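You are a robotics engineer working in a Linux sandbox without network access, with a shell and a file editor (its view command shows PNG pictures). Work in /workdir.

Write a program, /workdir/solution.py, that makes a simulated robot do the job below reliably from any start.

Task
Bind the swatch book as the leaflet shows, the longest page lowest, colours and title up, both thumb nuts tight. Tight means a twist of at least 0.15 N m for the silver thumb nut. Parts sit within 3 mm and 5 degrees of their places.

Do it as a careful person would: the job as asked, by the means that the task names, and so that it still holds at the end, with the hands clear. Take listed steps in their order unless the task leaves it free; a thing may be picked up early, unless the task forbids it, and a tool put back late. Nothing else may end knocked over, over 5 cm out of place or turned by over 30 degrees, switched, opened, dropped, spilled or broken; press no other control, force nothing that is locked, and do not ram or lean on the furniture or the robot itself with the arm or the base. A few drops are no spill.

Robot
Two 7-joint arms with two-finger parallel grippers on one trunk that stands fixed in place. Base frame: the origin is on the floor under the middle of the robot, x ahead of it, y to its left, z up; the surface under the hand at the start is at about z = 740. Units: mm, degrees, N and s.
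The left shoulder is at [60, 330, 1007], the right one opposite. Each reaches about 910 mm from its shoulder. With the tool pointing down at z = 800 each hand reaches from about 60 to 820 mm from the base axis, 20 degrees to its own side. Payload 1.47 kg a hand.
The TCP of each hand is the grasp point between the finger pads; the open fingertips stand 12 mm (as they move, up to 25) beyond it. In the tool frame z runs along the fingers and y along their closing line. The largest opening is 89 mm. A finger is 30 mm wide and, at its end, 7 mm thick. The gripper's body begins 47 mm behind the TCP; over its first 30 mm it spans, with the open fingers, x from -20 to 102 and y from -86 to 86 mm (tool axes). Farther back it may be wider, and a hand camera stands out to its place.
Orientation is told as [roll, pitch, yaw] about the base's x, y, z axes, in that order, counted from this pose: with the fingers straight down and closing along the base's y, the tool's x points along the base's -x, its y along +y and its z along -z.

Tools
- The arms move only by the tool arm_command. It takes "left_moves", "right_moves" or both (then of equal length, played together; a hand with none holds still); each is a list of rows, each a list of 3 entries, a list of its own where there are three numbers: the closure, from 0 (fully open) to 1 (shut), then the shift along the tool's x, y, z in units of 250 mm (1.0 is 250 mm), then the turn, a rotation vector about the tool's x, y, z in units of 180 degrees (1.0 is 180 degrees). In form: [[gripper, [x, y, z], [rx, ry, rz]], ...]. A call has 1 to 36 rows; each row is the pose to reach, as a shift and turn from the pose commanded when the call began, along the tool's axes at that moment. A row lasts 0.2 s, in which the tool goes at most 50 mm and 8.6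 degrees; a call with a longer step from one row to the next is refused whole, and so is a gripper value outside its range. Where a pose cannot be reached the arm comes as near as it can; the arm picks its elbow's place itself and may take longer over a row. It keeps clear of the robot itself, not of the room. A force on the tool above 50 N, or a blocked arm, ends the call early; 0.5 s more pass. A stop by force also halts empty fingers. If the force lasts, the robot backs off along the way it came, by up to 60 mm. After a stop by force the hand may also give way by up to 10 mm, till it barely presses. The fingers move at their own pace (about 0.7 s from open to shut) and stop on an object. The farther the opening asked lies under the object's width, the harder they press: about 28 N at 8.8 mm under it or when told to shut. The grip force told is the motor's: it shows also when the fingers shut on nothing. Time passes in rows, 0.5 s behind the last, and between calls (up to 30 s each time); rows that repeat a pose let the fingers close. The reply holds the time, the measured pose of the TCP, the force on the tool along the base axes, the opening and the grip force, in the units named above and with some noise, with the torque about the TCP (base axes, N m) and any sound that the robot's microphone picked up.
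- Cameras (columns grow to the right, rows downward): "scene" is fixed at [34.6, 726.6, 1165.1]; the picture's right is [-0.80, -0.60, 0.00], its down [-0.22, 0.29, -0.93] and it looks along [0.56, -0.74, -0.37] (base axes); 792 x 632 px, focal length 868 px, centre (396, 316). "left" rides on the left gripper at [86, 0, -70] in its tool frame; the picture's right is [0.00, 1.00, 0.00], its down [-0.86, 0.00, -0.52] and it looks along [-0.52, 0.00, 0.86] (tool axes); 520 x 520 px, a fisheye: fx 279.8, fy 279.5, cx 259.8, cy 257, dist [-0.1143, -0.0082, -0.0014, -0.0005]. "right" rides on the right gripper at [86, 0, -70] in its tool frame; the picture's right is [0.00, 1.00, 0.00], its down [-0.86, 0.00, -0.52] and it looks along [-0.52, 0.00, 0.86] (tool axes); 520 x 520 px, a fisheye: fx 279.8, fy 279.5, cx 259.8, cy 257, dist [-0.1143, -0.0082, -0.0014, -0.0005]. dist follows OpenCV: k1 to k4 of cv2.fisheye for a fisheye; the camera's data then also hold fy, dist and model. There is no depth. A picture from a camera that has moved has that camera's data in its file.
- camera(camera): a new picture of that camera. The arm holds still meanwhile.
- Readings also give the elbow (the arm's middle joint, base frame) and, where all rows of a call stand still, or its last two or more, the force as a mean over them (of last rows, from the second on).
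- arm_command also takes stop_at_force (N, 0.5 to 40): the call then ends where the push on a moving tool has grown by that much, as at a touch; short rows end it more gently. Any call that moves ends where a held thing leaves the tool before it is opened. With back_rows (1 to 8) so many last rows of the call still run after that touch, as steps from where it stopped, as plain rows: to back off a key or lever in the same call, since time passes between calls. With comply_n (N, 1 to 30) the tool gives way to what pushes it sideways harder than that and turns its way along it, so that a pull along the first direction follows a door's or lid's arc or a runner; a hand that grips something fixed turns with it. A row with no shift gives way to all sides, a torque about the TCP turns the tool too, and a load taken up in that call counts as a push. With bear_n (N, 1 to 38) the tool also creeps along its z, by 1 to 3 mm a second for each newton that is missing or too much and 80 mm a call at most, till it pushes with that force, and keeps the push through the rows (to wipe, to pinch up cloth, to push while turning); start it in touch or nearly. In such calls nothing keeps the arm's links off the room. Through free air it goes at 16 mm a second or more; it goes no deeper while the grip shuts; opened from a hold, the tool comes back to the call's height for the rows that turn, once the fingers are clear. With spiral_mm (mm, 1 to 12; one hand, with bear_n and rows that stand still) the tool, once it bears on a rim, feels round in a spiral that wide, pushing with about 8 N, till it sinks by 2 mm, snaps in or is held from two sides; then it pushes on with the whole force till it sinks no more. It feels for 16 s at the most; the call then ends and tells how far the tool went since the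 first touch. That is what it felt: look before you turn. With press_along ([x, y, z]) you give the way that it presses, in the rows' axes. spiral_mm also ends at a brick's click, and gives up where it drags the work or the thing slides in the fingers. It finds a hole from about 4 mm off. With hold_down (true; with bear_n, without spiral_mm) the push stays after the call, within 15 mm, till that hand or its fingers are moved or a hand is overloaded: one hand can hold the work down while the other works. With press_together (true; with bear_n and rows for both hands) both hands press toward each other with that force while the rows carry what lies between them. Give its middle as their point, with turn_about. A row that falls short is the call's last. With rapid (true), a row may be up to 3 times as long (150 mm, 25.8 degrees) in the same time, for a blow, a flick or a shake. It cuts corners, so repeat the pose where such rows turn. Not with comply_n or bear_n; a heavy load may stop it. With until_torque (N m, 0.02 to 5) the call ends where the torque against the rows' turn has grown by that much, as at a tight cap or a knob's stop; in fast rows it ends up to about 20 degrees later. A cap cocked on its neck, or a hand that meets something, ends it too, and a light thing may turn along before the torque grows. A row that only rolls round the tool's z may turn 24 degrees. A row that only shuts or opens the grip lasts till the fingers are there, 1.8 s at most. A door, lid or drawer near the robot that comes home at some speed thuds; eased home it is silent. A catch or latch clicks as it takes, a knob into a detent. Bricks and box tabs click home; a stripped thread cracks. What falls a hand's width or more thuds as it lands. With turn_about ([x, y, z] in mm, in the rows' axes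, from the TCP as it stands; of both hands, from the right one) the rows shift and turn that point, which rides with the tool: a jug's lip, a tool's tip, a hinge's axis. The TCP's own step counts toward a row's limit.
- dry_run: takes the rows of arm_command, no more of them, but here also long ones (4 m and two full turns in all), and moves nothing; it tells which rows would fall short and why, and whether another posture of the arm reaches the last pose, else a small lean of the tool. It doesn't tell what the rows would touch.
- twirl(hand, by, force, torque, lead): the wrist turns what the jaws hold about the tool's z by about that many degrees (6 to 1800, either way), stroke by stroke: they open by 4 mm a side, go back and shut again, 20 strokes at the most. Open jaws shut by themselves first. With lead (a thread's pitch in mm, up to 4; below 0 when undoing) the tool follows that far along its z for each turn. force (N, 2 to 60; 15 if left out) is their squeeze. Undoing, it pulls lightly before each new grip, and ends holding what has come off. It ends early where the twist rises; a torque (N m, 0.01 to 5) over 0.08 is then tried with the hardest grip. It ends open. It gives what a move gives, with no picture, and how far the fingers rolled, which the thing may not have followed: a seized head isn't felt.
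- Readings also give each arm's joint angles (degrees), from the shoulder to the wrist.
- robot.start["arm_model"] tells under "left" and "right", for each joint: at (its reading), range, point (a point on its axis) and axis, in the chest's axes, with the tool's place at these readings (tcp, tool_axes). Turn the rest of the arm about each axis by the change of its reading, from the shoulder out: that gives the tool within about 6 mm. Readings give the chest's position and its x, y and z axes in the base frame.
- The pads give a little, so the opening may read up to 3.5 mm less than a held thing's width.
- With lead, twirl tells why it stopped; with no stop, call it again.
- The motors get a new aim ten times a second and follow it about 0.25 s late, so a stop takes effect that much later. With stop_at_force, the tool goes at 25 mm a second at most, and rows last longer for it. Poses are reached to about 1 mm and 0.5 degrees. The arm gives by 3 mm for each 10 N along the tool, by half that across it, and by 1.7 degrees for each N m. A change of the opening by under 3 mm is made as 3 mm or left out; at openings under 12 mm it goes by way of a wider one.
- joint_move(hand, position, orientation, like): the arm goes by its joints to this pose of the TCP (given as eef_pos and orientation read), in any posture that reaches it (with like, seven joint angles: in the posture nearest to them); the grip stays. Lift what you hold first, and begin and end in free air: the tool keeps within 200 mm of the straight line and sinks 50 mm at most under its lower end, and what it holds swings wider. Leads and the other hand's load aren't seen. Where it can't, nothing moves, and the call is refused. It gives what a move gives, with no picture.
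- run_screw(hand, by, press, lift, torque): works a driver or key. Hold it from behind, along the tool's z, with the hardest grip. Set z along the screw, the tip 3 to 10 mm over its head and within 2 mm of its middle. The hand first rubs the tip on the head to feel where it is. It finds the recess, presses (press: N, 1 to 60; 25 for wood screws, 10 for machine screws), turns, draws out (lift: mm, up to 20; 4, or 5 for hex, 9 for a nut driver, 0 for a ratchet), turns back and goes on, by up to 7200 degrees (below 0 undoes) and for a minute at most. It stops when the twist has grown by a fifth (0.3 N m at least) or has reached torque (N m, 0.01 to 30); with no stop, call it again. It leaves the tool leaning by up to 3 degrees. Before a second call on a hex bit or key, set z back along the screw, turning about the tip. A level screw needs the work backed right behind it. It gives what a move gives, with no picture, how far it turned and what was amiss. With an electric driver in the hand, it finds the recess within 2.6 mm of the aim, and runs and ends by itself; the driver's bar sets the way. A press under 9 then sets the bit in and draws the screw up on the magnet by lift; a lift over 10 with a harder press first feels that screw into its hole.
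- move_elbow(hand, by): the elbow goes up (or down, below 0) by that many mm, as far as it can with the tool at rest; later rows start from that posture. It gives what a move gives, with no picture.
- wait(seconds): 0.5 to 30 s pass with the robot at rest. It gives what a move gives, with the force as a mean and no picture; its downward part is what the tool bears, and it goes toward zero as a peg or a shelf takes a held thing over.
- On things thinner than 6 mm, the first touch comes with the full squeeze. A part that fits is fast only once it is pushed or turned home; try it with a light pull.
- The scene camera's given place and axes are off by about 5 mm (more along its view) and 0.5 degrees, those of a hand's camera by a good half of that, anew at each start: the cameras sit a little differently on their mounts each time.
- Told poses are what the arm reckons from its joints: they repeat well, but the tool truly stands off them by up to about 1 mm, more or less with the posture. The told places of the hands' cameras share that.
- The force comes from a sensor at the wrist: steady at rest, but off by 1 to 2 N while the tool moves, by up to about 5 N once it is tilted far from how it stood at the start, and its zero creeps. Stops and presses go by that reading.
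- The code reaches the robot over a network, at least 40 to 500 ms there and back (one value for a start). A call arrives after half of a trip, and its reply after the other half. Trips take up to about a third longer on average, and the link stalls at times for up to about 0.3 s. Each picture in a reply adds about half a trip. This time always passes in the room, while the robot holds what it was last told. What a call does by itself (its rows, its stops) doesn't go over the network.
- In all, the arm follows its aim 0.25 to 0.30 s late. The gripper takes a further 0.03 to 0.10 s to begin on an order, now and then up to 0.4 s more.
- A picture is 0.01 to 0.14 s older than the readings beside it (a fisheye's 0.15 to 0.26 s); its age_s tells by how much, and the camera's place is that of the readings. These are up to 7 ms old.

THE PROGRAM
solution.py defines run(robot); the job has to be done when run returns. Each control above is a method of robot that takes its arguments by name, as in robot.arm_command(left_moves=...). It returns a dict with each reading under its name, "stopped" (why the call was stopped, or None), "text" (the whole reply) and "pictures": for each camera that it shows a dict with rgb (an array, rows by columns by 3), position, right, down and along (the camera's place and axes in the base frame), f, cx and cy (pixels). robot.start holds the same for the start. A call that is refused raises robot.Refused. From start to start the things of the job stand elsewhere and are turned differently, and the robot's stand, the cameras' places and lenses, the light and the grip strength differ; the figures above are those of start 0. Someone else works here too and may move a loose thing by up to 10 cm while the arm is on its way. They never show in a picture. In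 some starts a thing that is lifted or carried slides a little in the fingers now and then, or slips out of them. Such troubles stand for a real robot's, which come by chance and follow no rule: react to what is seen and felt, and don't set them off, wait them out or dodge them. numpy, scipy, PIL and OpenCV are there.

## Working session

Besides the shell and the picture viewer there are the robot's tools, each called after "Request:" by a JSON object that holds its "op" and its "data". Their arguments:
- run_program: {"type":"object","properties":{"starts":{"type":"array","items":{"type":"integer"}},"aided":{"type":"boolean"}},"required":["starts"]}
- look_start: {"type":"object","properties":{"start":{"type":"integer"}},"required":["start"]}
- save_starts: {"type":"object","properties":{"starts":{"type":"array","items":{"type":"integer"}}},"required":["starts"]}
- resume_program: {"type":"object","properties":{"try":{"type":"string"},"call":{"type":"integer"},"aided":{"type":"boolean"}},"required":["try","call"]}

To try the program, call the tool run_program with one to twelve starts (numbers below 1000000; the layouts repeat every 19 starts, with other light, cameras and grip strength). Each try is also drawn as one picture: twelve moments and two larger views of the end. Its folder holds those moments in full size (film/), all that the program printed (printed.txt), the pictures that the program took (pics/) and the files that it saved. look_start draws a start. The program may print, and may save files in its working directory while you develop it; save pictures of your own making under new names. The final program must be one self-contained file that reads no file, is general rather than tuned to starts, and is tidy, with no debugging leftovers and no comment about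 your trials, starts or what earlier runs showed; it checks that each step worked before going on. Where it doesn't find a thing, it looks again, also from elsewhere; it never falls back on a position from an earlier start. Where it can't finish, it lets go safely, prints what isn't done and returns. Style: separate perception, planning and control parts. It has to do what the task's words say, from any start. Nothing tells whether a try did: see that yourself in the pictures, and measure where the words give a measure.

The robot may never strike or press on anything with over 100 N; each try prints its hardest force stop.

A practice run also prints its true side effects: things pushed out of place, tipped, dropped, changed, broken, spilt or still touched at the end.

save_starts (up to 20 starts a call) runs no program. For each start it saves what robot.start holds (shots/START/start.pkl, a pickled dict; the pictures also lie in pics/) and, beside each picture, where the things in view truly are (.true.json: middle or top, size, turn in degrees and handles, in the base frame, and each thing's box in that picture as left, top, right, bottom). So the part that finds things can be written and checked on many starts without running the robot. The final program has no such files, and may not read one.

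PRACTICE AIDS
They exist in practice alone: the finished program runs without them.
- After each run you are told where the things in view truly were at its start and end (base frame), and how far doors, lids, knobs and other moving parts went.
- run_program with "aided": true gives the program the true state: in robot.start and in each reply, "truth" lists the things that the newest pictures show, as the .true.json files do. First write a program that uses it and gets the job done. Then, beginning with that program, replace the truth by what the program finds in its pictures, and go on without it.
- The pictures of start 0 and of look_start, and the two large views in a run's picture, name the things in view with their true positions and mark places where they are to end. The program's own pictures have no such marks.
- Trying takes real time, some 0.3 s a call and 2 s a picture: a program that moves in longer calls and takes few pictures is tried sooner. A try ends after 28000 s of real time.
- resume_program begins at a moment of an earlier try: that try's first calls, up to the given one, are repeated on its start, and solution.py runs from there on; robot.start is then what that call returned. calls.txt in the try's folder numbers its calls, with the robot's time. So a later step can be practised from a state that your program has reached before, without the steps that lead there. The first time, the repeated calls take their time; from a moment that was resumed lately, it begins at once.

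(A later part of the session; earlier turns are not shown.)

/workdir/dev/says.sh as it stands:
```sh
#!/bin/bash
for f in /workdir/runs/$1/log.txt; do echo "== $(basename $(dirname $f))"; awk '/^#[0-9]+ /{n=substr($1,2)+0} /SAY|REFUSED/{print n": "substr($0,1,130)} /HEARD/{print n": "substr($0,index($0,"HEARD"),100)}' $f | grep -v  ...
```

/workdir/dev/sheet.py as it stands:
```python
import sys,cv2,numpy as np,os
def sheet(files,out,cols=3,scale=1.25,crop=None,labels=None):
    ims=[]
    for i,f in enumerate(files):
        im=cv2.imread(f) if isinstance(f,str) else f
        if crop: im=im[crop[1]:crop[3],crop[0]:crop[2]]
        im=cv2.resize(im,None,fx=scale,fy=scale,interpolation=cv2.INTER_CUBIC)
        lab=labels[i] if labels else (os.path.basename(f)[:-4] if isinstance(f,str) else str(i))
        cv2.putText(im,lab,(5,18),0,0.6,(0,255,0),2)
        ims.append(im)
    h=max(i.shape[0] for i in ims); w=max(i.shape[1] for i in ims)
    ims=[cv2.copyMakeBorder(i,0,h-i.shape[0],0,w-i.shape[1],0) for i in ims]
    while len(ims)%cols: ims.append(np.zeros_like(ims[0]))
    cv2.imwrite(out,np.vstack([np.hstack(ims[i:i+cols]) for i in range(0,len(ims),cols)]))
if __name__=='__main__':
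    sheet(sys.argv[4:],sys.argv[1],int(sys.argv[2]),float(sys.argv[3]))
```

```bash
cd /workdir/dev && cat p1_perception.py
```

```text
# ======================================================================================
# Perception: pictures
# ======================================================================================

HUES = {"blue": 247.0, "teal": 205.0, "orange": 60.0, "pink": 10.0}

# The title in the middle of the cover, 1 mm to a character, with the spine at the top.
TITLE = np.float32([[".:+#".index(ink) for ink in line] for line in reversed([
    "..................................................................",
    ".............:++...................................+#:............",
    ".............+#+:.........................+#+.....:##+............",
    "............:++::........................:+++.....+++:............",
    "...:+:......++++:........................++::....:+++:............",
    "...+#:......+++:.........................++::....:#++.............",
    "....:......:##+:.......:................:##+:..:.:#+:....::...:...",
    "..:++:+++#+:#####:....++..+::++:++.:###+####++##++#+##::###:.##:..",
    "..:#+:####+:#+++#:...:#+..++:++:#++++++.:+:.:+++++#+#+:++++::##...",
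    "..:#+:##++::##+++....+##:.+++#+:+##+::+.:+..:+...+#++::+#+::+##+..",
    "..:#++#+++++#+##:...:+:+++##+##+:.++:+++##+:+#+:+##:+++##::+++##:.",
    "..:####::####++##:..+++#####+:#+..:##+##:+#########:+#######+###:.",
    "...::::..::.:..::.....:+:................................:...:+:..",
    "..................................................................",
])])


def camera_pose(picture):
    axes = np.array([picture["right"], picture["down"], picture["along"]], float).T
    left, _, right = np.linalg.svd(axes)
    return Pose(left @ right, picture["position"])


def look_map(rgb, look):
    """A picture that is high where a surface of that look is."""
    red, green, blue = np.moveaxis(rgb, -1, 0)
    light, redness, yellowness = (red + green + blue) / 3, red - green, (red + green) / 2 - blue
    if look in HUES:
        c, s = np.cos(np.radians(HUES[look])), np.sin(np.radians(HUES[look]))
        return np.maximum(c * redness + s * yellowness - 0.7 * np.abs(c * yellowness - s * redness), 0)
    if look == "black":
        # Where it shines it is as light as the board, but still a little redder.
        return 2 * np.clip(redness, -10, 10) - light - np.maximum(np.hypot(redness, yellowness) - 15, 0)
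    return {"wood": 0.5 * light + 0.7 * yellowness, "board": -light, "light": light}[look]


class View:
    """One picture of a hand camera, with the tool's pose and the boxes that stand in front of it."""

    def __init__(self, picture, correction, tool, blockers):
        self.tool = tool
        self.told = camera_pose(picture)
        self.pose = self.told @ correction
        self.rgb = np.asarray(picture["rgb"], np.float32)
        self.focal = np.array([picture["f"], picture["fy"]], float)
        self.centre = np.array([picture["cx"], picture["cy"]], float)
        self.distortion = np.array(picture["dist"], float)
        self.blockers = list(blockers)
        self._maps = {}

    def map(self, look):
        if look not in self._maps:
            self._maps[look] = look_map(self.rgb, look).astype(np.float32)
        return self._maps[look]

    def project(self, points, pose=None):
        pose = pose or self.pose
        q = (points - pose.t) @ pose.R
        radial = np.maximum(np.hypot(q[..., 0], q[..., 1]), 1e-9)
        angle = np.minimum(np.arctan2(radial, q[..., 2]), 1.4)
        bent = angle * np.polyval([*self.distortion[::-1], 1.0], angle ** 2)
        return q[..., :2] * (bent / radial)[..., None] * self.focal + self.centre

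    def sees(self, points, blockers=()):
        seen = np.linalg.norm(self.project(points) - self.centre, axis=-1) < 0.475 * len(self.rgb)
        for box in [*self.blockers, *blockers]:
            seen &= ~box.hides(self.pose.t, points)
        return seen

    def values(self, look, points):
        return sample(self.map(look), self.project(points))

    def pixels_per_mm(self, point):
        return self.focal[0] / np.linalg.norm(point - self.pose.t)


def sample(image, pixels):
    pixels = pixels.astype(np.float32)
    return cv2.remap(image, pixels[..., 0], pixels[..., 1], cv2.INTER_CUBIC, borderMode=cv2.BORDER_REPLICATE)


def grid(pose, length, width, step):
    """Points over a rectangle in the pose's xy plane; columns run along x, rows along y."""
    x, y = np.meshgrid(np.arange(-length / 2, length / 2 + 1e-6, step), np.arange(-width / 2, width / 2 + 1e-6, step))
    return pose @ np.stack([x, y, np.zeros_like(x)], -1)


def pattern_scores(view, pattern, step, pose, reach):
    """How well a pattern of light in the pose's plane fits when shifted by up to `reach` (x, y) mm."""
    size = (np.array(pattern.shape[::-1]) - 1 + 2 * np.ceil(np.asarray(reach) / step)) * step
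    return cv2.matchTemplate(view.values("light", grid(pose, *size, step)), pattern, cv2.TM_CCOEFF_NORMED)


def best_shift(scores, step):
    """The highest score, and its shift from the middle of the scores in mm."""
    row, column = np.unravel_index(np.argmax(scores[1:-1, 1:-1]), np.array(scores.shape) - 2)
    near = scores[row:row + 3, column:column + 3]
    cell = np.array([column + parabola_top(*near[1]), row + parabola_top(*near[:, 1])]) + 1
    return float(near[1, 1]), np.append(cell - (np.array(scores.shape[::-1]) - 1) / 2, 0.0) * step


def parabola_top(before, top, after):
    return np.clip(0.5 * (before - after) / np.minimum(before - 2 * top + after, -1e-6), -1, 1)


# ======================================================================================
# Perception: fitting a part's edges to pictures
# ======================================================================================

@dataclass
class Contour:
    """Edge points of a part in its own frame. `sign` is 1 where the look map falls outwards, 0 where
    it may go either way; `group` tells the outline (0) from holes (1)."""
    points: np.ndarray
    normals: np.ndarray
    tangents: np.ndarray
    sign: np.ndarray
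    group: np.ndarray

    def only(self, keep):
        return Contour(*(column[keep] for column in vars(self).values()))

    def in_picture(self, view, pose):
        """The pixels of the points, and the way that the edge runs there."""
        at = view.project(pose @ self.points)
        return at, unit(view.project(pose @ (self.points + 0.1 * self.tangents)) - at)


def circle(count):
    angles = (np.arange(count) + 0.5) * 2 * np.pi / count
    return np.stack([np.cos(angles), np.sin(angles), np.zeros(count)], -1)


def plate_contour(plate, eye):
    """The edges of a plate that tell its place, for an eye given in the plate's frame."""
    points, normals = [], []
    margin = 0.2 if plate in PAGES else 0.0  # a page's colour stops just short of its rim
    for normal, out, span in ((X, plate.length, plate.width), (Y, plate.width, plate.length)):
        free = span / 2 - plate.corner - 1
        along = np.linspace(-free, free, int(np.clip(free, 12, 60)))[:, None] * np.cross(Z, normal)
        for side in (-1, 1):
            points.append(side * normal * (out / 2 - margin) + along)
            normals.append(np.tile(side * normal, (len(along), 1)))
    outline = sum(map(len, points))
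    if plate in LEAVES:
        for hole in plate.holes():
            points.append(hole + HOLE_RADIUS * circle(16))
            normals.append(-circle(16))
    points, normals = np.vstack(points), np.vstack(normals)
    group = (np.arange(len(points)) >= outline).astype(int)
    sign = np.ones(len(points))
    if plate is COVER:
        # Its side faces are black like its top, so its edge is where the side face ends.
        side_seen = ((eye - points) * normals).sum(-1) > 0
        points[side_seen & (group == 0), 2] = -plate.thickness
        sign[group == 1] = 0
    return Contour(points, normals, np.cross(Z, normals), sign, group)


def nut_hides(eye, points):
    """Which points of a nut lie behind its own body; all in the nut's frame."""
    rays = points[:, None] + np.arange(1, NUT.width, 1.5)[:, None] * unit(eye - points)[:, None]
    radial, depth = np.linalg.norm(rays[..., :2], axis=-1), -rays[..., 2]
    radius = np.where(depth < NUT_DISC - 0.6, NUT.width / 2 - 0.5, BOSS_RADIUS - 0.3)
    return ((depth > 0.6) & (depth < NUT.thickness - 0.6) & (radial < radius)).any(1)


def nut_contour(eye):
    """The edges of a nut that show to an eye given in the nut's frame."""
    sight, near, radius = unit(eye), unit(eye * (1, 1, 0)), NUT.width / 2
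    flat, inward, mouth = (0 * Z, -Z, 0 * Z) if eye[2] > -NUT_DISC / 2 else (-NUT_DISC * Z, Z, -NUT.thickness * Z)
    rim, far_rim, boss, bore = circle(40), circle(32)[circle(32) @ sight > 0.35], circle(24), circle(20)
    shining = NUT_CHAMFER * (0.6 + 0.4 * rim @ near)[:, None]  # so much of the chamfer looks like the flat
    rings = [(flat + (radius - NUT_CHAMFER) * rim + shining * (rim + inward), rim, 0),
             (flat + radius * far_rim + (NUT_DISC - NUT_CHAMFER) * inward, far_rim, 0),
             (BOSS_RADIUS * boss - (NUT.thickness - 0.3) * Z, boss, 0)]
    if abs(sight[2]) > 0.35:
        rings.append((mouth + BORE_RADIUS * bore, -bore, 1))
    edges = [(points, normals, np.cross(Z, normals), np.full(len(points), group)) for points, normals, group in rings]
    for flank in np.outer((-1, 1), np.cross(Z, near)) if abs(sight[2]) < 0.75 else ():
        depths = np.array([2, 3.7, 5.3, 7, 10.5, 12.5])[:, None]
        points = np.where(depths < NUT_DISC, radius, BOSS_RADIUS) * flank - depths * Z
        edges.append((points, np.tile(flank, (6, 1)), np.tile(Z, (6, 1)), np.zeros(6, int)))
    points, normals, tangents, group = map(np.concatenate, zip(*edges))
    return Contour(points, normals, tangents, 1.0 * group, group).only(~nut_hides(eye, points))


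@dataclass
class Matches:
    """Edges found in one view, each across its contour point's line in the picture."""
    view: View
    points: np.ndarray
    pixels: np.ndarray
    across: np.ndarray
    weights: np.ndarray
    group: np.ndarray

    def misses(self, pose, camera=None):
        return ((self.view.project(pose @ self.points, camera) - self.pixels) * self.across).sum(-1)


def match_edges(view, look, contour, pose, reach, weakest):
    """Looks for an edge within `reach` mm of each contour point."""
    reach = max(reach * view.pixels_per_mm(pose.t), 2.0)
    at, along = contour.in_picture(view, pose)
    across = np.stack([-along[:, 1], along[:, 0]], -1)
    outward = view.project(pose @ (contour.points + 0.1 * contour.normals)) - at
    across *= np.where((across * outward).sum(-1) < 0, -1.0, 1.0)[:, None]
    offsets = np.arange(-np.ceil(reach) - 3, np.ceil(reach) + 3.1, 0.5)
    line = at[:, None] + offsets[:, None] * across[:, None]
    spread = np.where(contour.group == 0, 1.0, 0.4)[:, None, None] * along[:, None]
    profile = np.mean([sample(view.map(look), line + k * spread) for k in (-2, -1, 0, 1, 2)], 0)
    fall = -2 * gaussian_filter1d(profile, 1.4, axis=1, order=1, mode="nearest")
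    fall = np.where(contour.sign[:, None] == 0, np.abs(fall), fall * contour.sign[:, None])
    peak = (fall >= np.roll(fall, 1, 1)) & (fall > np.roll(fall, -1, 1)) & (np.abs(offsets) <= reach)
    best = np.argmax(np.where(peak, fall * (1 - 0.5 * (offsets / reach) ** 2), -1), 1).clip(1, len(offsets) - 2)
    rows = np.arange(len(at))
    fraction = parabola_top(fall[rows, best - 1], fall[rows, best], fall[rows, best + 1])
    weights = np.where(peak[rows, best], np.clip(fall[rows, best] / weakest - 0.5, 0, 1), 0)
    return Matches(view, contour.points, at + (offsets[best] + 0.5 * fraction)[:, None] * across, across,
                   weights, contour.group)


def match_title(view, pose, reach):
    """Finds each third of the cover's title, and tells it as strong edges to all four sides."""
    found = []
    ways = np.tile([[1.0, 0.0], [-1.0, 0.0], [0.0, 1.0], [0.0, -1.0]], (6, 1))
    for k, third in enumerate(np.hsplit(cv2.resize(TITLE, None, fx=2, fy=2), 3)):
        middle = np.array([(k - 1) * TITLE.shape[1] / 3, 0.0, 0.0])
        if view.sees(pose @ middle):
            score, shift = best_shift(pattern_scores(view, third, 0.5, pose @ Pose(t=middle), [reach + 1] * 2), 0.5)
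            same = np.ones((len(ways), 1))
            found.append(Matches(view, same * middle, same * view.project(pose @ (middle + shift)), ways,
                                 same[:, 0] * np.clip(5 * score - 2.5, 0, 1), same[:, 0] * 2))
    return found


def match_plate(view, plate, pose, reach, blockers=()):
    contour = plate_contour(plate, pose.inv() @ view.pose.t)
    contour = contour.only(view.sees(pose @ contour.points, blockers))
    found = match_title(view, pose, reach) if plate is COVER else []
    if len(contour.points) >= 8 and (plate is not COVER or reach <= 2):  # the cover's edges are faint
        found.append(match_edges(view, plate.look, contour, pose, reach, 2.0 if plate is COVER else 6.0))
    return found


def match_nut(view, pose, reach):
    contour = nut_contour(pose.inv() @ view.pose.t)
    contour = contour.only(view.sees(pose @ contour.points))
    return [match_edges(view, NUT.look, contour, pose, reach, 4.0)] if len(contour.points) >= 8 else []


def robust_solve(misses, weights, start, sigma, scale, rounds=3):
    """Gauss-Newton on pixel misses, with Cauchy weights and a prior that holds the unknowns near zero."""
    x, sigma = np.array(start, float), np.asarray(sigma, float)
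    for _ in range(rounds):
        miss = misses(x)
        jacobian = np.stack([(misses(x + 1e-3 * e) - miss) * 1e3 for e in np.eye(len(x))], -1)
        w = weights / (1 + (miss / scale) ** 2) / max(scale, 0.7) ** 2
        normal = jacobian.T @ (w[:, None] * jacobian) + np.diag(sigma ** -2.0)
        x -= np.linalg.solve(normal, jacobian.T @ (w * miss) + x / sigma ** 2)
    return x, np.sqrt(np.diag(np.linalg.inv(normal)))


@dataclass
class Fit:
    """A fitted pose, the shares of the outline and of the marks (holes or title) that were found, the
    number of contour points in sight, and the uncertainty of each coordinate."""
    pose: Pose
    outline: float
    marks: float
    count: int
    doubt: np.ndarray


def fit_edges(views, match, guess, sigma, first_reach):
    """Moves a guessed pose onto the edges that match(view, pose, reach) finds, with an ever shorter reach."""
    x = np.zeros(7)
    for reach in [r for r in (12, 8, 5, 5, 3, 2) if r <= first_reach] + [1.2, 0.8, 0.6]:
        found = [m for view in views for m in match(view, guess.nudged(x), reach)]
        if not found:
            return Fit(guess, 0.0, 0.0, 0, np.full(6, np.inf))

        def misses(x):
            # The last unknown is the blur's spread of all edges.
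            return np.concatenate([m.misses(guess.nudged(x)) + x[6] for m in found])

        weights = np.concatenate([m.weights for m in found])
        x, doubt = robust_solve(misses, weights, x, [*sigma, 0.25], max(0.5, 0.6 * reach))
    hit = weights * (np.abs(misses(x)) < 0.9)
    group = np.concatenate([m.group for m in found])
    shares = [float(hit[group == g].mean()) if (group == g).any() else 0.0 for g in (0, group.max())]
    return Fit(guess.nudged(x), *shares, len(hit), doubt[:6])


FREE = (20, 20, 10, 8, 8, 10)


def fit_plate(views, plate, guess, sigma=FREE, reach=5.0, blockers=()):
    if plate is COVER:  # too narrow for its roll to show
        sigma = np.minimum(sigma, (np.inf, np.inf, np.inf, 1.0, np.inf, np.inf))
    return fit_edges(views, lambda view, pose, r: match_plate(view, plate, pose, r, blockers), guess, sigma, reach)


def fit_nut(views, guess, sigma, reach=2.0):
    return fit_edges(views, match_nut, guess, sigma, reach)


def fit_camera_mount(views, plate, guess):
    """The correction of a hand camera's told pose that makes all views of a lying plate agree.

    Returns it with the plate's pose and the smallest share of edges that a view then finds."""
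    x = np.zeros(13)
    sigma = [20, 20, 10, 3, 3, 10, 5, 5, 5, 1, 1, 1, 0.25]
    for reach in (8, 5, 3, 2, 1.2, 0.8, 0.8):
        for view in views:
            view.pose = view.told @ Pose().nudged(x[6:12])
        found = [m for view in views for m in match_plate(view, plate, guess.nudged(x), reach)]

        def misses(x):
            pose, correction = guess.nudged(x), Pose().nudged(x[6:12])
            return [m.misses(pose, m.view.told @ correction) + x[12] for m in found]

        weights = np.concatenate([m.weights for m in found])
        x, _ = robust_solve(lambda x: np.concatenate(misses(x)), weights, x, sigma, max(0.7, 0.6 * reach))
    agreement = min(np.mean(m.weights * (np.abs(miss) < 1.5)) for m, miss in zip(found, misses(x)))
    return Pose().nudged(x[6:12]), guess.nudged(x), float(agreement)


# ======================================================================================
# Perception: searching for parts
# ======================================================================================

def merged_values(views, look, points):
    """The look at each point, from the nearest view that sees it; neutral where none does."""
    values, nearest = np.full(points.shape[:2], np.nan, np.float32), np.full(points.shape[:2], np.inf)
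    for view in views:
        distance = np.where(view.sees(points), np.linalg.norm(points - view.pose.t, axis=-1), np.inf)
        values = np.where(distance < nearest, view.values(look, points), values)
        nearest = np.minimum(nearest, distance)
    seen = np.isfinite(nearest)
    return np.where(seen, values, np.median(values[seen]) if seen.any() else 0.0).astype(np.float32)


def peaks(scores, apart, count):
    """Rows and columns of the highest scores that lie some cells apart."""
    tops = np.argwhere(scores >= cv2.dilate(scores, np.ones((2 * apart + 1,) * 2, np.uint8)))
    return [tuple(top) for top in tops[np.argsort(-scores[tuple(tops.T)])[:count]]]


def plate_scores(values, plate, yaw, step):
    """How well a plate with that yaw fits at each cell of a top view."""
    def mean(image, where):
        return cv2.filter2D(image, -1, np.float32(where / where.sum()), borderType=cv2.BORDER_REPLICATE)

    span = 2 * step * np.ceil(np.hypot(plate.length, plate.width) / 2 / step + 4)
    x, y, _ = np.moveaxis(np.abs(grid(Pose(turn(Z, -yaw)), span, span, step)), -1, 0)
    beyond = np.maximum(x - plate.length / 2, y - plate.width / 2) / step
    if plate is COVER:  # a light bar in an even, dark face
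        face, title = beyond < -0.8, (x < TITLE.shape[1] / 2 - 2) & (y < 4)
        level = mean(values, face)
        return (mean(values, title) - level) / (np.sqrt(np.abs(mean(values ** 2, face) - level ** 2)) + 0.1 * level + 3)
    return mean(values, (beyond < 0) & (beyond > -5)) - mean(values, (beyond > 0) & (beyond < 3))


def plate_candidates(views, plate, area, size, count=3):
    """Level poses, within a rectangle of that size in the area's plane, where the plate may lie."""
    step, yaws = (4.0, np.arange(-30, 31, 1.5)) if plate is BOARD else (2.5, np.arange(0, 180, 4))
    points = grid(area, *size, step)
    values = merged_values(views, "light" if plate is COVER else plate.look, points)
    scores = np.stack([plate_scores(values, plate, yaw, step) for yaw in yaws])
    return [Pose(area.R @ turn(Z, yaws[scores[:, row, column].argmax()]), points[row, column])
            for row, column in peaks(scores.max(0), 8, count)]


def has_colour(views, plate, pose):
    """Whether a page's face shows its own hue, or the face of another plate none of the pages' hues."""
    points = grid(pose, plate.length - 10, plate.width - 10, 3.0)
    hues = np.hstack([[view.values(look, points)[view.sees(points)] for look in HUES] for view in views])
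    if not hues.size:
        return False
    if plate in PAGES:
        return np.mean((hues.argmax(0) == list(HUES).index(plate.look)) & (hues.max(0) > 20)) > 0.7
    return np.mean(hues.max(0) > 85) < 0.1


def post_contrast(views, pose):
    """How much the back's posts stand out from what lies beside them, if it has this pose."""
    contrasts = []
    for view, foot in product(views, BACK.holes()):
        line = pose @ (foot + np.linspace(0.15, 0.9, 8)[:, None] * POST_HEIGHT * Z)
        aside = 2 * POST_RADIUS * unit(np.cross(view.pose.t - line[0], Z))
        left, middle, right = sample(view.rgb, view.project(np.stack([line - aside, line, line + aside])))
        if view.sees(line).all():
            contrasts.append(np.minimum(*(np.linalg.norm(middle - side, axis=-1) for side in (left, right))).mean())
    return float(np.mean(contrasts)) if contrasts else 0.0


def best_plate_fit(views, plate, guess, sigma, reach):
    """The better fit near a guess, either way round; None if the plate isn't there."""
    def merit(fit):
        marks = post_contrast(views, fit.pose) / 200 if plate is BACK else fit.marks / (1 if plate is COVER else 3)
        return fit.outline + marks

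    fits = [fit_plate(views, plate, guess @ Pose(turn(Z, half_turn)), sigma, reach) for half_turn in (0, 180)]
    fits = [fit for fit in fits if fit.count > 40 and (fit.marks if plate is COVER else fit.outline) > 0.68
            and has_colour(views, plate, fit.pose)]
    return max(fits, key=merit, default=None)


def nut_pattern(radius):
    """A nut's face at 1 mm to a cell: light, with a dark bore, on a darker ground."""
    distance = np.linalg.norm(grid(Pose(), 2 * radius, 2 * radius, 1.0), axis=-1)
    return (np.clip(distance - BORE_RADIUS + 0.5, 0, 1) - 0.5 * np.clip(distance - NUT.width / 2 + 0.5, 0, 1)).astype(np.float32)


def clear_sight(view, points, margin, blockers=()):
    """Which points of a 1 mm grid are seen with so many mm to spare."""
    seen = cv2.resize(view.sees(points[::4, ::4], blockers).astype(np.uint8), points.shape[1::-1])
    return cv2.erode(seen, cv2.getStructuringElement(cv2.MORPH_ELLIPSE, (2 * margin + 1,) * 2))


def upright_nuts(views, area, size, count):
    """Points of the area's plane that look just like the face of an upright nut."""
    points = grid(area, *size, 1.0)
    scores = np.zeros(points.shape[:2], np.float32)
    for view in views:
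        whole, bore = (pattern_scores(view, nut_pattern(radius), 1.0, area, np.array(size) / 2) for radius in (16, 8))
        scores = np.maximum(scores, (whole + 0.5 * bore) * clear_sight(view, points, 13))
    return [points[cell] for cell in peaks(scores, 20, count) if scores[cell] > 1.15]


def small_things(views, area, size, known, count):
    """Points of the area's plane, away from the known boxes, with edges that run all ways; the plainest first."""
    points = grid(area, *size, 1.0)
    total, sightings = np.zeros((2, *points.shape[:2]), np.float32)
    for view in views:
        seen = clear_sight(view, points, 20, known)
        total += seen * np.abs(cv2.cornerMinEigenVal(np.log(view.values("light", points).clip(0) + 30), 19)) ** 0.5
        sightings += seen
    scores = cv2.GaussianBlur(total / (sightings + 0.5), None, 5)
    return [points[cell] for cell in peaks(scores, 25, count) if scores[cell] > 0.025]


def doubled(directions):
    """Picture directions at twice their angle, so that the two ways along an edge count alike."""
    x, y = np.moveaxis(directions, -1, 0)
    return np.stack([x * x - y * y, 2 * x * y], -1).astype(np.float32)


class NutScorer:
    """Tells how well the edges in a view fit a nut with its middle at each of many points."""
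    SPAN = 32  # pixels from a nut's middle within which all of it shows

    def __init__(self, view, middles):
        down, right = np.gradient(cv2.GaussianBlur(view.map(NUT.look), None, 0.7))
        edges = doubled(np.dstack([down, -right])) / (down ** 2 + right ** 2 + 36)[..., None]
        pixels = view.project(middles)
        corner = np.floor(pixels.min((0, 1))) - self.SPAN
        size = tuple(int(side) for side in pixels.max((0, 1)) - corner + self.SPAN + 2)
        self.edges = cv2.warpAffine(cv2.GaussianBlur(edges, None, 0.6), np.c_[np.eye(2), -corner], size)
        self.view, self.cells = view, np.float32(pixels - corner - self.SPAN)

    def scores(self, pose):
        at, along = nut_contour(pose.inv() @ self.view.pose.t).in_picture(self.view, pose)
        offsets = (at - self.view.project(NUT.middle(pose))).round().clip(-self.SPAN, self.SPAN)
        column, row = np.int32(offsets + self.SPAN).T
        pattern = np.zeros((2 * self.SPAN + 1, 2 * self.SPAN + 1, 2), np.float32)
        np.add.at(pattern, (row, column), doubled(along) / len(at) ** 0.75)
        return cv2.remap(cv2.matchTemplate(self.edges, pattern, cv2.TM_CCORR), self.cells, None, cv2.INTER_LINEAR)


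def best_nut_fit(views, near, others):
    """The nut within 30 mm of a point, however it lies, that is none of the others; None if there is none."""
    middles = np.vstack([grid(Pose(t=near).at_height(z), 60, 60, 1.0) for z in np.arange(TABLE_Z + 4, BOARD_Z + 40, 1.5)])
    vacant = np.all([np.linalg.norm((middles - other)[..., :2], axis=-1) > 14 for other in others], axis=0)
    scorers, guesses = [NutScorer(view, middles) for view in views], []
    for tilt in range(0, 181, 12):
        for way in np.linspace(0, 360, int(24 * np.sin(np.radians(tilt))) + 1, endpoint=False):
            pose = Pose(turn(Z, way) @ turn(Y, tilt), near) @ Pose(t=NUT.thickness / 2 * Z)
            scores = vacant * sum(scorer.scores(pose) for scorer in scorers)
            guesses.append((scores.max(), pose.moved(middles.reshape(-1, 3)[scores.argmax()] - near)))
    guesses.sort(key=lambda guess: -guess[0])
    fits = [fit_nut(views, guess, (5, 5, 5, 20, 20, 20), 1.2) for _, guess in guesses[:6]]
    return max((fit for fit in fits if fit.outline > 0.5 and fit.count > 80),
               key=lambda fit: (fit.outline + fit.marks / 2) * fit.count ** 0.25, default=None)


def settled_nut(views, pose):
    """A nut's pose, made level and set on the board where it nearly is so."""
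    if abs(pose.R[2, 2]) < np.cos(np.radians(6)):
        return pose
    level = pose.turned(shortest_turn(pose.R[:, 2], np.sign(pose.R[2, 2]) * Z), pose.t)
    pose = fit_nut(views, level, (3, 3, 3, 0.1, 0.1, 0.1)).pose
    above = NUT.middle(pose)[2] - NUT.thickness / 2 - BOARD_Z
    return pose.moved(-above * Z) if -2.5 < above < 5 else pose


def fit_held_nut(view, guess):
    """The nut between the fingers. One view doesn't tell how deep it sits, so that stays as guessed."""
    face = Pose(view.tool.R @ DOWN, guess.t)
    _, shift = best_shift(pattern_scores(view, nut_pattern(8), 1.0, face, (12, 3)), 1.0)
    square, tilted = (fit_nut([view], face @ Pose(t=shift), (3, 3, 0.05, 0.1, tilt, 0.1), 3) for tilt in (0.1, 8))
    return tilted if angle_between(tilted.pose.R[:, 2], face.R[:, 2]) > 4.5 else square


def search_plate(views, plate, area, size):
    """The plate anywhere in a rectangle of that size round the area's origin, or None."""
    fits = []
    for z in (BOARD_Z + plate.thickness,) + (() if plate is BACK else (BOARD_Z + RAIL_HEIGHT + plate.thickness,)):
        for guess in plate_candidates(views, plate, area.at_height(z), size):
            view = min(views, key=lambda v: np.linalg.norm(v.pose.t - guess.t) + 1e3 * (not v.sees(guess.t)))
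            fits.append(best_plate_fit([view], plate, guess, (20, 20, 4, 4, 2, 10), 8))
    return max(filter(None, fits), key=lambda fit: fit.outline + fit.marks, default=None)


def search_board(views, area):
    guess = plate_candidates(views, BOARD, area, (1300, 760), 1)[0]
    shares = [fit_plate([view], BOARD, guess, (30, 30, 4, 0.5, 0.5, 5), 12).outline for view in views]
    return guess if np.mean(shares) > 0.75 else None
```

```bash
cd /workdir/dev && cat wrap.py x_drop.py rp.py
```

```text
# ---------------- development wrapper ----------------
import pickle as _pk, time as _time, traceback as _tb, sys as _sys
_T0 = _time.time(); _LOG = None; _PICS = []; _SAID = []
def _r(v, n=1): return np.round(np.asarray(v, float), n).tolist()
def _p(p): return f"{_r(p.t)} yaw {p.yaw:.1f} tilt {p.tilt:.1f}"
def _log(*a):
    _LOG.write(' '.join(str(x) for x in a) + '\n'); _LOG.flush()
def _who():
    f = _sys._getframe(2); names = []
    while f and len(names) < 6:
        if f.f_code.co_name not in ('play', 'call', '<lambda>', 'attempt', 'bind', 'run', 'traced', '_who', '<module>', '_run_code', '_run_module_as_main', '_test'): names.append(f.f_code.co_name)
        f = f.f_back
        if f and f.f_code.co_name == 'attempt': break
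    return '<'.join(names)
_CAP = 1600
class _Cap(Exception): pass
class _Proxy:
    def __init__(s, r): s._r = r; s.start = r.start; s.Refused = r.Refused; s.n = 0; s.t = 0
    def __getattr__(s, name):
        def call(**k):
            try: rep = getattr(s._r, name)(**k)
            except s.Refused as e: _log('REFUSED', name, e, _who()); raise
            s.n += 1
            if s.t > _CAP: raise _Cap()
            if name == 'camera':
                _PICS.append((s.n, k['camera'], _who(), rep['pictures'][k['camera']], rep.get('truth')))
                _log(f"#{s.n} PIC {len(_PICS)-1} {k['camera']} {_who()}")
            elif name not in ('dry_run', 'wait'):
                h = k.get('hand') or ('left' if 'left_moves' in k else 'right'); s.t = rep['time']
                extra = {a: b for a, b in k.items() if not a.endswith('moves') and a != 'hand'}
                _log(f"#{s.n} t{rep['time']}/{_time.time()-_T0:.0f} {h[0]} {name if name!='arm_command' else len(k[h+'_moves'])} {_who()} pos {rep[h+'_eef_pos']} rpy {rep[h+'_orientation']} w {rep[h+'_width']} F {rep[h+'_force']} J {[int(j) for j in rep[h+'_joint angles']]}",
                     extra if name == 'arm_command' and extra else '', ('STOP ' + rep['stopped'][:110]) if rep['stopped'] else '',
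                     ('rolled %s T %s' % (rep.get('fingers rolled'), rep[h+'_torque'])) if name == 'twirl' else '',
                     *['HEARD ' + l for l in rep['text'].split('\n') if any(w in l for w in ('sound', 'heard', 'thud', 'crack', 'click'))])
            return rep
        return call
def _trace(name, show):
    fn = globals()[name]
    def traced(*a, **k):
        t0 = _time.process_time(); out = fn(*a, **k); who = _sys._getframe(1).f_code.co_name
        if who not in ('<listcomp>', '<genexpr>', 'best_plate_fit', 'search_plate', 'best_nut_fit', 'search_board', 'fit_held_nut'):
            _log(f'   = {name}<{who}', show(a, out), f'{_time.process_time()-t0:.1f}s')
        return out
    globals()[name] = traced
def _f(f): return 'None' if f is None else f"{_p(f.pose)} out {f.outline:.2f} marks {f.marks:.2f} n {f.count} doubt {_r(f.doubt, 2)}"
_trace('fit_plate', lambda a, o: a[1].name + ' ' + _f(o) + f' moved {_r(o.pose.t - a[2].t)}')
_trace('fit_nut', lambda a, o: _f(o) + f' moved {_r(o.pose.t - a[1].t)}')
_trace('fit_held_nut', lambda a, o: _f(o) + f' held {_r(a[0].tool.inv() @ o.pose.t)}')
_trace('best_plate_fit', lambda a, o: a[1].name + ' ' + _f(o))
_trace('search_plate', lambda a, o: a[1].name + ' ' + _f(o))
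_trace('search_board', lambda a, o: o and _p(o))
_trace('best_nut_fit', lambda a, o: _f(o))
_trace('upright_nuts', lambda a, o: [_r(p[:2], 0) for p in o])
_trace('small_things', lambda a, o: [_r(p[:2], 0) for p in o])
_trace('fit_camera_mount', lambda a, o: f"{_r(o[0].t)} {_r(Rotation.from_matrix(o[0].R).as_rotvec(degrees=True), 2)} {_p(o[1])} {o[2]:.2f}")
_print = print
def print(*a): _log('SAY', *a); _SAID.append(' '.join(map(str, a))[:110])
_run = run
def run(robot):
    global _LOG
    _LOG = open('log.txt', 'w'); proxy = _Proxy(robot); _PICS.clear(); _SAID.clear()
    try: (globals().get('_test') or _run)(proxy)
    except _Cap: _print('CAP')
    except Exception: _log(_tb.format_exc()); _print(_tb.format_exc()[-700:])
    _pk.dump(_PICS, open('pics.pkl', 'wb')); _print(' | '.join(_SAID).replace('To tighten the ', '').replace('To thread the ', '')[-400:], f'[{proxy.n} calls, {proxy.t} s, real {_time.time()-_T0:.0f}]')

_CAP = 1500
def _test(robot):
    b = Binder(robot); bench = b.bench
    rng = np.random.default_rng(int(np.asarray(robot.start['pictures']['left']['rgb']).sum()) % 100000)
    def drop(arm, tool, tag):
        def go():
            if arm.load is None: return True
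            arm.travel(tool); part = arm.load.part
            _log('SAY DROP', tag, _r((arm.tool @ arm.load.held).t))
            arm.set_jaws(part.width + 10); arm.set_jaws(part.width - 10); arm.check_load()
        b.attempt('drop', go)
    examine = b.scout.examine_nut; lie = [0]
    def examined(arm, near):
        pose = examine(arm, near)
        T = [t for t in (_PICS[-1][4] or []) if 'thumb nut' in t['name']]
        _log('SAY EXAM', _r(near[:2], 0), pose and (_r(NUT.middle(pose), 0), round(pose.tilt)), 'true', [(_r(t['centre'], 0), t['tilt']) for t in T if np.linalg.norm((np.array(t['centre']) - near)[:2]) < 120])
        if pose and lie[0] > 0:
            lie[0] -= 1
            return pose.turned(turn(pose.R[:, 0], 180), pose @ (-NUT_DISC / 2 * Z))
        return pose
    b.scout.examine_nut = examined
    b.attempt('prep', b.prepare); b.attempt('fetch', b.fetch_book)
    victim = rng.integers(7)
    for k, leaf in enumerate(LEAVES):
        if k == victim:
            arm = b.scout.nearest_arm(bench.plates[leaf].t); b.pick(arm, leaf, b.scout.locate(arm, leaf))
            end = arm.raised(plan_sighting(bench.book, arm.load.held, -22)); share = rng.uniform(0.2, 1)
            drop(arm, arm.tool.moved(share * (end.t - arm.tool.t)), f'{leaf.name} {share:.2f}')
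        if not b.attempt(leaf.name, lambda: b.thread(leaf)):
            _log('SAY GAVE UP', leaf.name); break
    for cycle in range(20):
        arm = b.arms[rng.integers(2)]
        if bench.nuts: arm = b.scout.nearest_arm(bench.nuts[-1].t); bench.nuts[:] = bench.nuts[-1:]
        if cycle % 5 == 2: lie[0] = 2; _log('SAY FLIP')
        if not b.attempt('nut', lambda: b.fetch_nut(arm, 1)): _log('SAY GAVE UP nut'); return
        _log('SAY GOT')
        if cycle % 2:
            rails = min(bench.rails.values(), key=lambda r: np.linalg.norm(r.t - arm.reach.shoulder))
            at = rails @ (rng.choice((-45, 45)) + rng.choice((-1, 1)) * rng.uniform(4, 14), rng.uniform(-12, 12), 0); tag = 'rail'
        else:
            at = bench.book @ (rng.uniform(-85, 85), rng.uniform(-42, 40), 0); tag = 'book'
        tool = arm.reach.wound(at, 180).at_height(CARRY_Z + 29)
        drop(arm, arm.reach.leaned(tool)[0], tag)
import sys; sys.path.insert(0,'/workdir/dev')
exec(''.join(open(f'/workdir/dev/{f}.py').read() for f in ('p0_geometry','p1_perception','p2_planning','p3_control')))
from sheet import sheet
import pickle,time,re,glob
np.set_printoptions(precision=2,suppress=True,linewidth=170)
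def bgr(x): return np.ascontiguousarray(x[...,::-1])
def p6(p): return np.r_[p.t,Rotation.from_matrix(p.R).as_rotvec(degrees=True)]
class Run:
    def __init__(s,name):
        s.dir=glob.glob(f'/workdir/runs/{name}*')[0]; s.pics=pickle.load(open(s.dir+'/pics.pkl','rb')); s.lines=open(s.dir+'/log.txt').read().split('\n')
        s.corr={'left':Pose(),'right':Pose()}; s.state={}; s.after={}; last={}; h=None; k=None
        for l in s.lines:
            m=re.match(r'#\d+ t\S+ ([lr]) .* pos (\[.*?\]) rpy (\[.*?\]) w (\S+)',l)
            if m: last[m[1]]=(Pose(Rotation.from_euler('xyz',eval(m[3]),degrees=True).as_matrix()@DOWN,eval(m[2])),float(m[4]))
            m=re.match(r'#\d+ PIC (\d+) (\w+)',l)
            if m: h=m[2]; k=int(m[1]); s.state[k]=last.get(h[0]); s.after[k]=[]
            if l.startswith('   =') and k is not None: s.after[k].append(l)
            m=re.match(r'   = fit_camera_mount<\w+ (\[.*?\]) (\[.*?\])',l)
            if m: s.corr[h]=Pose(turn(np.array(eval(m[2])),1.0),eval(m[1]))
    def view(s,k):
        n,h,who,p,T=s.pics[k]; return View(p,s.corr[h],s.state[k][0],gripper_boxes(*s.state[k]))
    def where(s,text): return [k for k in s.after if any(text in l for l in s.after[k])]
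    def pose(s,k,text):
        l=[l for l in s.after[k] if text in l][0]; m=re.search(r'(\[.*?\]) yaw (\S+)',l); return Pose(turn(Z,float(m[2])),eval(m[1]))
    def img(s,k): return bgr(s.pics[k][3]['rgb'])
def draw(im,view,pts,col=(0,255,0),k=1):
    for q in view.project(pts): cv2.circle(im,(int((q[0]+.5)*k*16-8),int((q[1]+.5)*k*16-8)),12,col,-1,16,4)
def overlay(view,part,pose,k=2,crop=None):
    im=cv2.resize(bgr(view.rgb.astype(np.uint8)),None,fx=k,fy=k,interpolation=cv2.INTER_CUBIC)
    if part is NUT: pts=pose@nut_contour(pose.inv()@view.pose.t).points
    else: pts=pose@plate_contour(part,pose.inv()@view.pose.t).points[::2]
    seen=view.sees(pts); draw(im,view,pts[seen],(0,255,0),k); draw(im,view,pts[~seen],(0,0,255),k)
    if crop: c=view.project(pose.t)*k; im=cv2.getRectSubPix(im,(crop[0]*k,crop[1]*k),tuple(map(float,c)))
    return im
```

```bash
cd /workdir/dev && for s in 101 105; do ./says.sh "015_start$s" | tail -22 | cut -c1-170; done
```

```text
419: SAY To drop: the thumb nut slipped out of the fingers
434: SAY EXAM [524.0, -304.0] ([518.0, -336.0, 755.0], 180) true [([518.0, -337.0, 755.0], 180), ([587.0, -263.0, 755.0], 180)]
462: SAY EXAM [564.0, -353.0] None true [([557.0, -348.0, 760.0], 90), ([587.0, -263.0, 755.0], 180)]
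462: SAY To nut: the nut isn't where it was
482: SAY EXAM [589.0, -265.0] ([587.0, -263.0, 755.0], 180) true [([557.0, -348.0, 760.0], 90), ([587.0, -263.0, 755.0], 180)]
492: SAY EXAM [587.0, -263.0] ([587.0, -263.0, 755.0], 180) true [([557.0, -348.0, 760.0], 90), ([587.0, -263.0, 755.0], 180)]
516: SAY EXAM [585.0, -357.0] ([571.0, -331.0, 758.0], 51) true [([557.0, -345.0, 760.0], 89), ([571.0, -331.0, 758.0], 53)]
522: SAY To nut: the fingers met something beside the thumb nut
543: SAY EXAM [557.0, -344.0] ([569.0, -331.0, 757.0], 41) true [([556.0, -345.0, 760.0], 90), ([569.0, -331.0, 758.0], 43)]
553: SAY EXAM [569.0, -331.0] ([569.0, -331.0, 757.0], 42) true [([556.0, -345.0, 760.0], 90), ([569.0, -331.0, 758.0], 43)]
571: SAY EXAM [568.0, -356.0] ([564.0, -357.0, 755.0], 0) true [([552.0, -337.0, 760.0], 90), ([564.0, -357.0, 755.0], 0)]
576: SAY To nut: the fingers met something beside the thumb nut
593: SAY EXAM [563.0, -356.0] ([564.0, -357.0, 755.0], 0) true [([552.0, -337.0, 760.0], 90), ([564.0, -357.0, 755.0], 0)]
599: SAY EXAM [564.0, -357.0] ([564.0, -357.0, 755.0], 0) true [([552.0, -337.0, 760.0], 90), ([564.0, -357.0, 755.0], 0)]
603: SAY To nut: the fingers met something beside the thumb nut
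620: SAY EXAM [564.0, -357.0] ([565.0, -358.0, 755.0], 0) true [([552.0, -338.0, 760.0], 90), ([565.0, -358.0, 755.0], 0)]
626: SAY EXAM [565.0, -358.0] ([565.0, -358.0, 755.0], 0) true [([552.0, -338.0, 760.0], 90), ([565.0, -358.0, 755.0], 0)]
632: SAY To nut: the fingers met something beside the thumb nut
650: SAY EXAM [564.0, -357.0] ([565.0, -358.0, 755.0], 0) true [([552.0, -338.0, 760.0], 90), ([565.0, -358.0, 755.0], 0)]
656: SAY EXAM [565.0, -358.0] ([565.0, -358.0, 755.0], 0) true [([552.0, -338.0, 760.0], 90), ([565.0, -358.0, 755.0], 0)]
661: SAY To nut: the fingers met something beside the thumb nut
665: SAY GAVE UP nut
309: SAY EXAM [408.0, 283.0] None true [([402.0, 317.0, 755.0], 180)]
309: SAY To nut: the nut isn't where it was
330: SAY EXAM [406.0, 322.0] ([402.0, 317.0, 755.0], 180) true [([402.0, 317.0, 755.0], 180)]
340: SAY EXAM [402.0, 317.0] ([402.0, 317.0, 755.0], 180) true [([402.0, 317.0, 755.0], 180)]
347: SAY GOT
348: SAY DROP book [504.2, 0.9, 804.5]
350: SAY To drop: the thumb nut slipped out of the fingers
364: SAY EXAM [504.0, 1.0] ([522.0, 4.0, 758.0], 42) true [([523.0, 5.0, 758.0], 42)]
368: SAY To nut: the fingers met something beside the thumb nut
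389: SAY EXAM [517.0, 6.0] ([522.0, 4.0, 758.0], 41) true [([523.0, 5.0, 758.0], 42)]
399: SAY EXAM [522.0, 4.0] ([522.0, 4.0, 758.0], 41) true [([523.0, 5.0, 758.0], 42)]
405: SAY To nut: the fingers met something beside the thumb nut
426: SAY EXAM [517.0, 6.0] ([522.0, 4.0, 758.0], 41) true [([523.0, 5.0, 758.0], 42)]
436: SAY EXAM [522.0, 4.0] ([522.0, 5.0, 758.0], 41) true [([523.0, 5.0, 758.0], 42)]
440: SAY To nut: the fingers met something beside the thumb nut
461: SAY EXAM [517.0, 6.0] ([522.0, 4.0, 758.0], 41) true [([523.0, 5.0, 758.0], 42)]
471: SAY EXAM [522.0, 4.0] ([522.0, 4.0, 758.0], 41) true [([523.0, 5.0, 758.0], 42)]
475: SAY To nut: the fingers met something beside the thumb nut
497: SAY EXAM [518.0, 5.0] ([522.0, 5.0, 758.0], 41) true [([523.0, 5.0, 758.0], 42)]
507: SAY EXAM [522.0, 5.0] ([522.0, 4.0, 758.0], 41) true [([523.0, 5.0, 758.0], 42)]
513: SAY To nut: the fingers met something beside the thumb nut
517: SAY GAVE UP nut
```

```bash
cd /workdir/runs && for s in 96 98 99 107 110; do echo "== $s"; grep -B2 "fell short" 015_start$s/log.txt | grep -v "^--" | sed -E 's/, / /g; s/ F \[[^]]*\]//' | cut -c1-210 | head -9; done; grep -c "GOT" 015_*/log.txt | tr '\n' ' '; grep -h "SAY To nut\|While rec" 015_*/log.txt | sort | uniq -c
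```

```text
== 96
#618 t1174.7/1935 l 5 move<travel<look_from<examine_nut<examined<fetch_nut pos [535.7 175.8 841.3] rpy [0.5 0.1 -156.1] w 88.8 J [56 82 -94 84 -96 -94 175]   
#619 t1175.8/1936 l 2 move<travel<look_from<examine_nut<examined<fetch_nut pos [535.1 176.7 841.2] rpy [0.6 0.1 -155.7] w 88.8 J [56 82 -94 84 -96 -94 175]   
SAY To nut: the left arm fell short
== 98
#542 t1004.4/1610 r 5 move<travel<look_from<examine_nut<examined<fetch_nut pos [545.1 -144.9 841.4] rpy [0.1 0.1 164.1] w 88.9 J [54 82 -92 74 -97 -94 175]   
#543 t1005.3/1611 r 2 move<travel<look_from<examine_nut<examined<fetch_nut pos [543.9 -145.8 841.8] rpy [-0.1 0.1 163.6] w 88.9 J [55 81 -92 75 -97 -94 175]   
SAY To nut: the right arm fell short
== 99
#496 t926.6/1532 l 5 move<travel<look_from<examine_nut<examined<fetch_nut pos [559.7 364.7 841.3] rpy [0.2 0.2 -134.7] w 88.7 J [34 82 -94 83 -97 -94 175]   
#497 t927.7/1533 l 2 move<travel<look_from<examine_nut<examined<fetch_nut pos [558.3 365.2 841.6] rpy [0.3 0.1 -134.1] w 88.7 J [34 82 -94 84 -97 -94 175]   
SAY To nut: the left arm fell short
== 107
#628 t1208.6/1897 l 5 move<travel<look_from<examine_nut<examined<fetch_nut pos [543.0 449.9 841.7] rpy [0.1 -0.1 -124.0] w 88.9 J [24 82 -93 84 -97 -94 175]   
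#629 t1209.6/1898 l 2 move<travel<look_from<examine_nut<examined<fetch_nut pos [541.7 451.1 841.8] rpy [0.1 -0.1 -124.0] w 88.9 J [24 81 -93 84 -97 -94 175]   
SAY To nut: the left arm fell short
== 110
#715 t1297.5/2105 r 5 move<travel<look_from<examine_nut<examined<fetch_nut pos [554.4 -276.6 841.8] rpy [-0.2 0.3 143.9] w 88.9 J [44 82 -94 85 -97 -94 175]   
#716 t1298.4/2106 r 2 move<travel<look_from<examine_nut<examined<fetch_nut pos [553.2 -277.3 841.9] rpy [-0.2 0.3 143.4] w 88.9 J [45 82 -94 85 -97 -94 175]   
SAY To nut: the right arm fell short
015_start100/log.txt:9 015_start101/log.txt:4 015_start102/log.txt:7 015_start105/log.txt:3 015_start107/log.txt:9 015_start109/log.txt:10 015_start110/log.txt:8 015_start112/log.txt:15 015_start95/log.txt:11 015_start96/log.txt:7 015_start98/log.txt:12 015_start99/log.txt:8       2 SAY To nut: the fingers didn't shut on the thumb nut
     23 SAY To nut: the fingers met something beside the thumb nut
      7 SAY To nut: the left arm fell short
     26 SAY To nut: the nut isn't where it was
      2 SAY To nut: the right arm fell short
      6 SAY To nut: the thumb nut slipped out of the fingers
      2 SAY While recovering: the left arm fell short
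```

```bash
cd /workdir/runs && awk '/^#[0-9]+ /{n=substr($1,2)+0} n>=603&&n<=619' 015_start96/log.txt | sed -E 's/, / /g; s/ F \[[^]]*\]//; s/<examined<fetch_nut//; s/ t[0-9.\/]+//' | cut -c1-190; cd ../dev; for s in 98 102 107; do ./says.sh "015_start$s" | head -12 | cut -c1-120; done
```

```text
#603 l 4 move<rise<take<pick<fetch_nut pos [574.9 190.8 821.3] rpy [0.0 -29.8 104.7] w 23.3 J [15 37 12 90 -30 76 -35]   
#604 l 1 move<travel<put_down<place<lay_aside<fetch_nut pos [575.0 190.3 826.1] rpy [0.0 -29.8 104.7] w 23.3 J [15 36 12 90 -30 76 -35]   
#605 l 14 move<travel<put_down<place<lay_aside<fetch_nut pos [506.0 178.1 821.4] rpy [-0.6 62.8 171.3] w 23.3 J [16 7 6 151 -159 42 170]   
#606 l 1 move<travel<put_down<place<lay_aside<fetch_nut pos [506.6 178.6 817.8] rpy [0.3 63.1 171.7] w 23.3 J [16 8 6 151 -160 43 171]   
#607 l 3 move<travel<put_down<place<lay_aside<fetch_nut pos [506.7 178.7 793.8] rpy [0.2 63.1 172.1] w 23.3 J [16 13 6 150 -160 48 172]   
#608 l 20 feel<put_down<place<lay_aside<fetch_nut pos [507.2 178.8 773.0] rpy [0.2 63.0 172.0] w 23.3 J [16 18 7 149 -161 51 173] {'stop_at_force': 3.5} STOP stopped in row 17 (left hand): t
#609 l 1 set_jaws<let_go<put_down<place<lay_aside<fetch_nut pos [507.2 178.9 773.0] rpy [0.2 63.0 172.0] w 33.7 J [16 18 7 149 -161 51 173]   
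#610 l 4 move<rise<let_go<put_down<place<lay_aside pos [506.4 179.1 817.0] rpy [0.2 63.0 172.0] w 33.7 J [15 8 7 151 -159 43 171]   
#611 l 14 move<travel<look_from<examine_nut pos [535.3 224.7 862.3] rpy [0.0 -0.3 92.0] w 88.8 J [46 53 -62 83 -132 -72 71]   
#612 l 1 look<look_from<examine_nut pos [535.1 224.5 862.1] rpy [-0.1 -0.3 92.1] w 88.8 J [46 53 -62 83 -131 -72 71]   
#613 PIC 89 left look<look_from<examine_nut
#614 l 10 move<travel<look_from<examine_nut pos [536.1 174.2 842.4] rpy [0.0 0.0 21.7] w 88.8 J [43 50 -46 77 -142 -67 14]   
#615 l 1 look<look_from<examine_nut pos [535.9 173.9 842.7] rpy [0.0 0.0 21.8] w 88.8 J [43 50 -46 77 -142 -67 14]   
#616 PIC 90 left look<look_from<examine_nut
   = best_nut_fit<examine_nut [533.8 175.4 773.7] yaw -47.3 tilt 71.4 out 0.56 marks 0.55 n 173 doubt [0.25 0.12 0.07 0.51 0.52 4.38] 1.8s
#617 l 20 move<travel<look_from<examine_nut pos [536.9 174.3 841.8] rpy [0.0 0.0 174.0] w 88.8 J [53 65 -74 80 -116 -79 152]   
#618 l 5 move<travel<look_from<examine_nut pos [535.7 175.8 841.3] rpy [0.5 0.1 -156.1] w 88.8 J [56 82 -94 84 -96 -94 175]   
#619 l 2 move<travel<look_from<examine_nut pos [535.1 176.7 841.2] rpy [0.6 0.1 -155.7] w 88.8 J [56 82 -94 84 -96 -94 175]   
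SAY To nut: the left arm fell short
== 015_start98
109: SAY DROP teal page 0.69 [412.7, -116.3, 798.2]
111: SAY To drop: the teal page slipped out of the fingers
125: SAY To teal page: the fingers met something beside the teal page
137: SAY To teal page: the fingers met something beside the teal page
150: SAY To teal page: the fingers met something beside the teal page
163: SAY To teal page: the fingers met something beside the teal page
175: SAY To teal page: the fingers met something beside the teal page
179: SAY GAVE UP teal page
186: SAY EXAM [433.0, 280.0] ([432.0, 282.0, 755.0], 0) true [([432.0, 283.0, 755.0], 0)]
194: SAY GOT
195: SAY DROP book [465.2, -76.5, 804.9]
== 015_start102
180: SAY DROP cover 0.90 [440.8, -50.7, 800.0]
182: SAY To drop: the cover slipped out of the fingers
211: SAY To cover: the cover can't be made out
239: SAY To cover: the cover can't be made out
267: SAY To cover: the cover can't be made out
295: SAY To cover: the cover can't be made out
323: SAY To cover: the cover can't be made out
326: SAY GAVE UP cover
340: SAY EXAM [307.0, -30.0] ([308.0, -29.0, 755.0], 0) true [([308.0, -29.0, 755.0], 0)]
346: SAY EXAM [308.0, -29.0] ([308.0, -29.0, 755.0], 0) true [([308.0, -29.0, 755.0], 0)]
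353: SAY GOT
== 015_start107
162: SAY DROP pink page 0.96 [533.2, 142.3, 797.8]
164: SAY To drop: the pink page slipped out of the fingers
177: SAY To pink page: the fingers met something beside the pink page
189: SAY To pink page: the fingers met something beside the pink page
204: SAY To pink page: the fingers didn't shut on the pink page
216: SAY To pink page: the fingers met something beside the pink page
228: SAY To pink page: the fingers met something beside the pink page
240: SAY To pink page: the fingers met something beside the pink page
244: SAY GAVE UP pink page
251: SAY EXAM [646.0, 369.0] ([645.0, 368.0, 755.0], 0) true [([644.0, 367.0, 755.0], 0)]
258: SAY GOT
```

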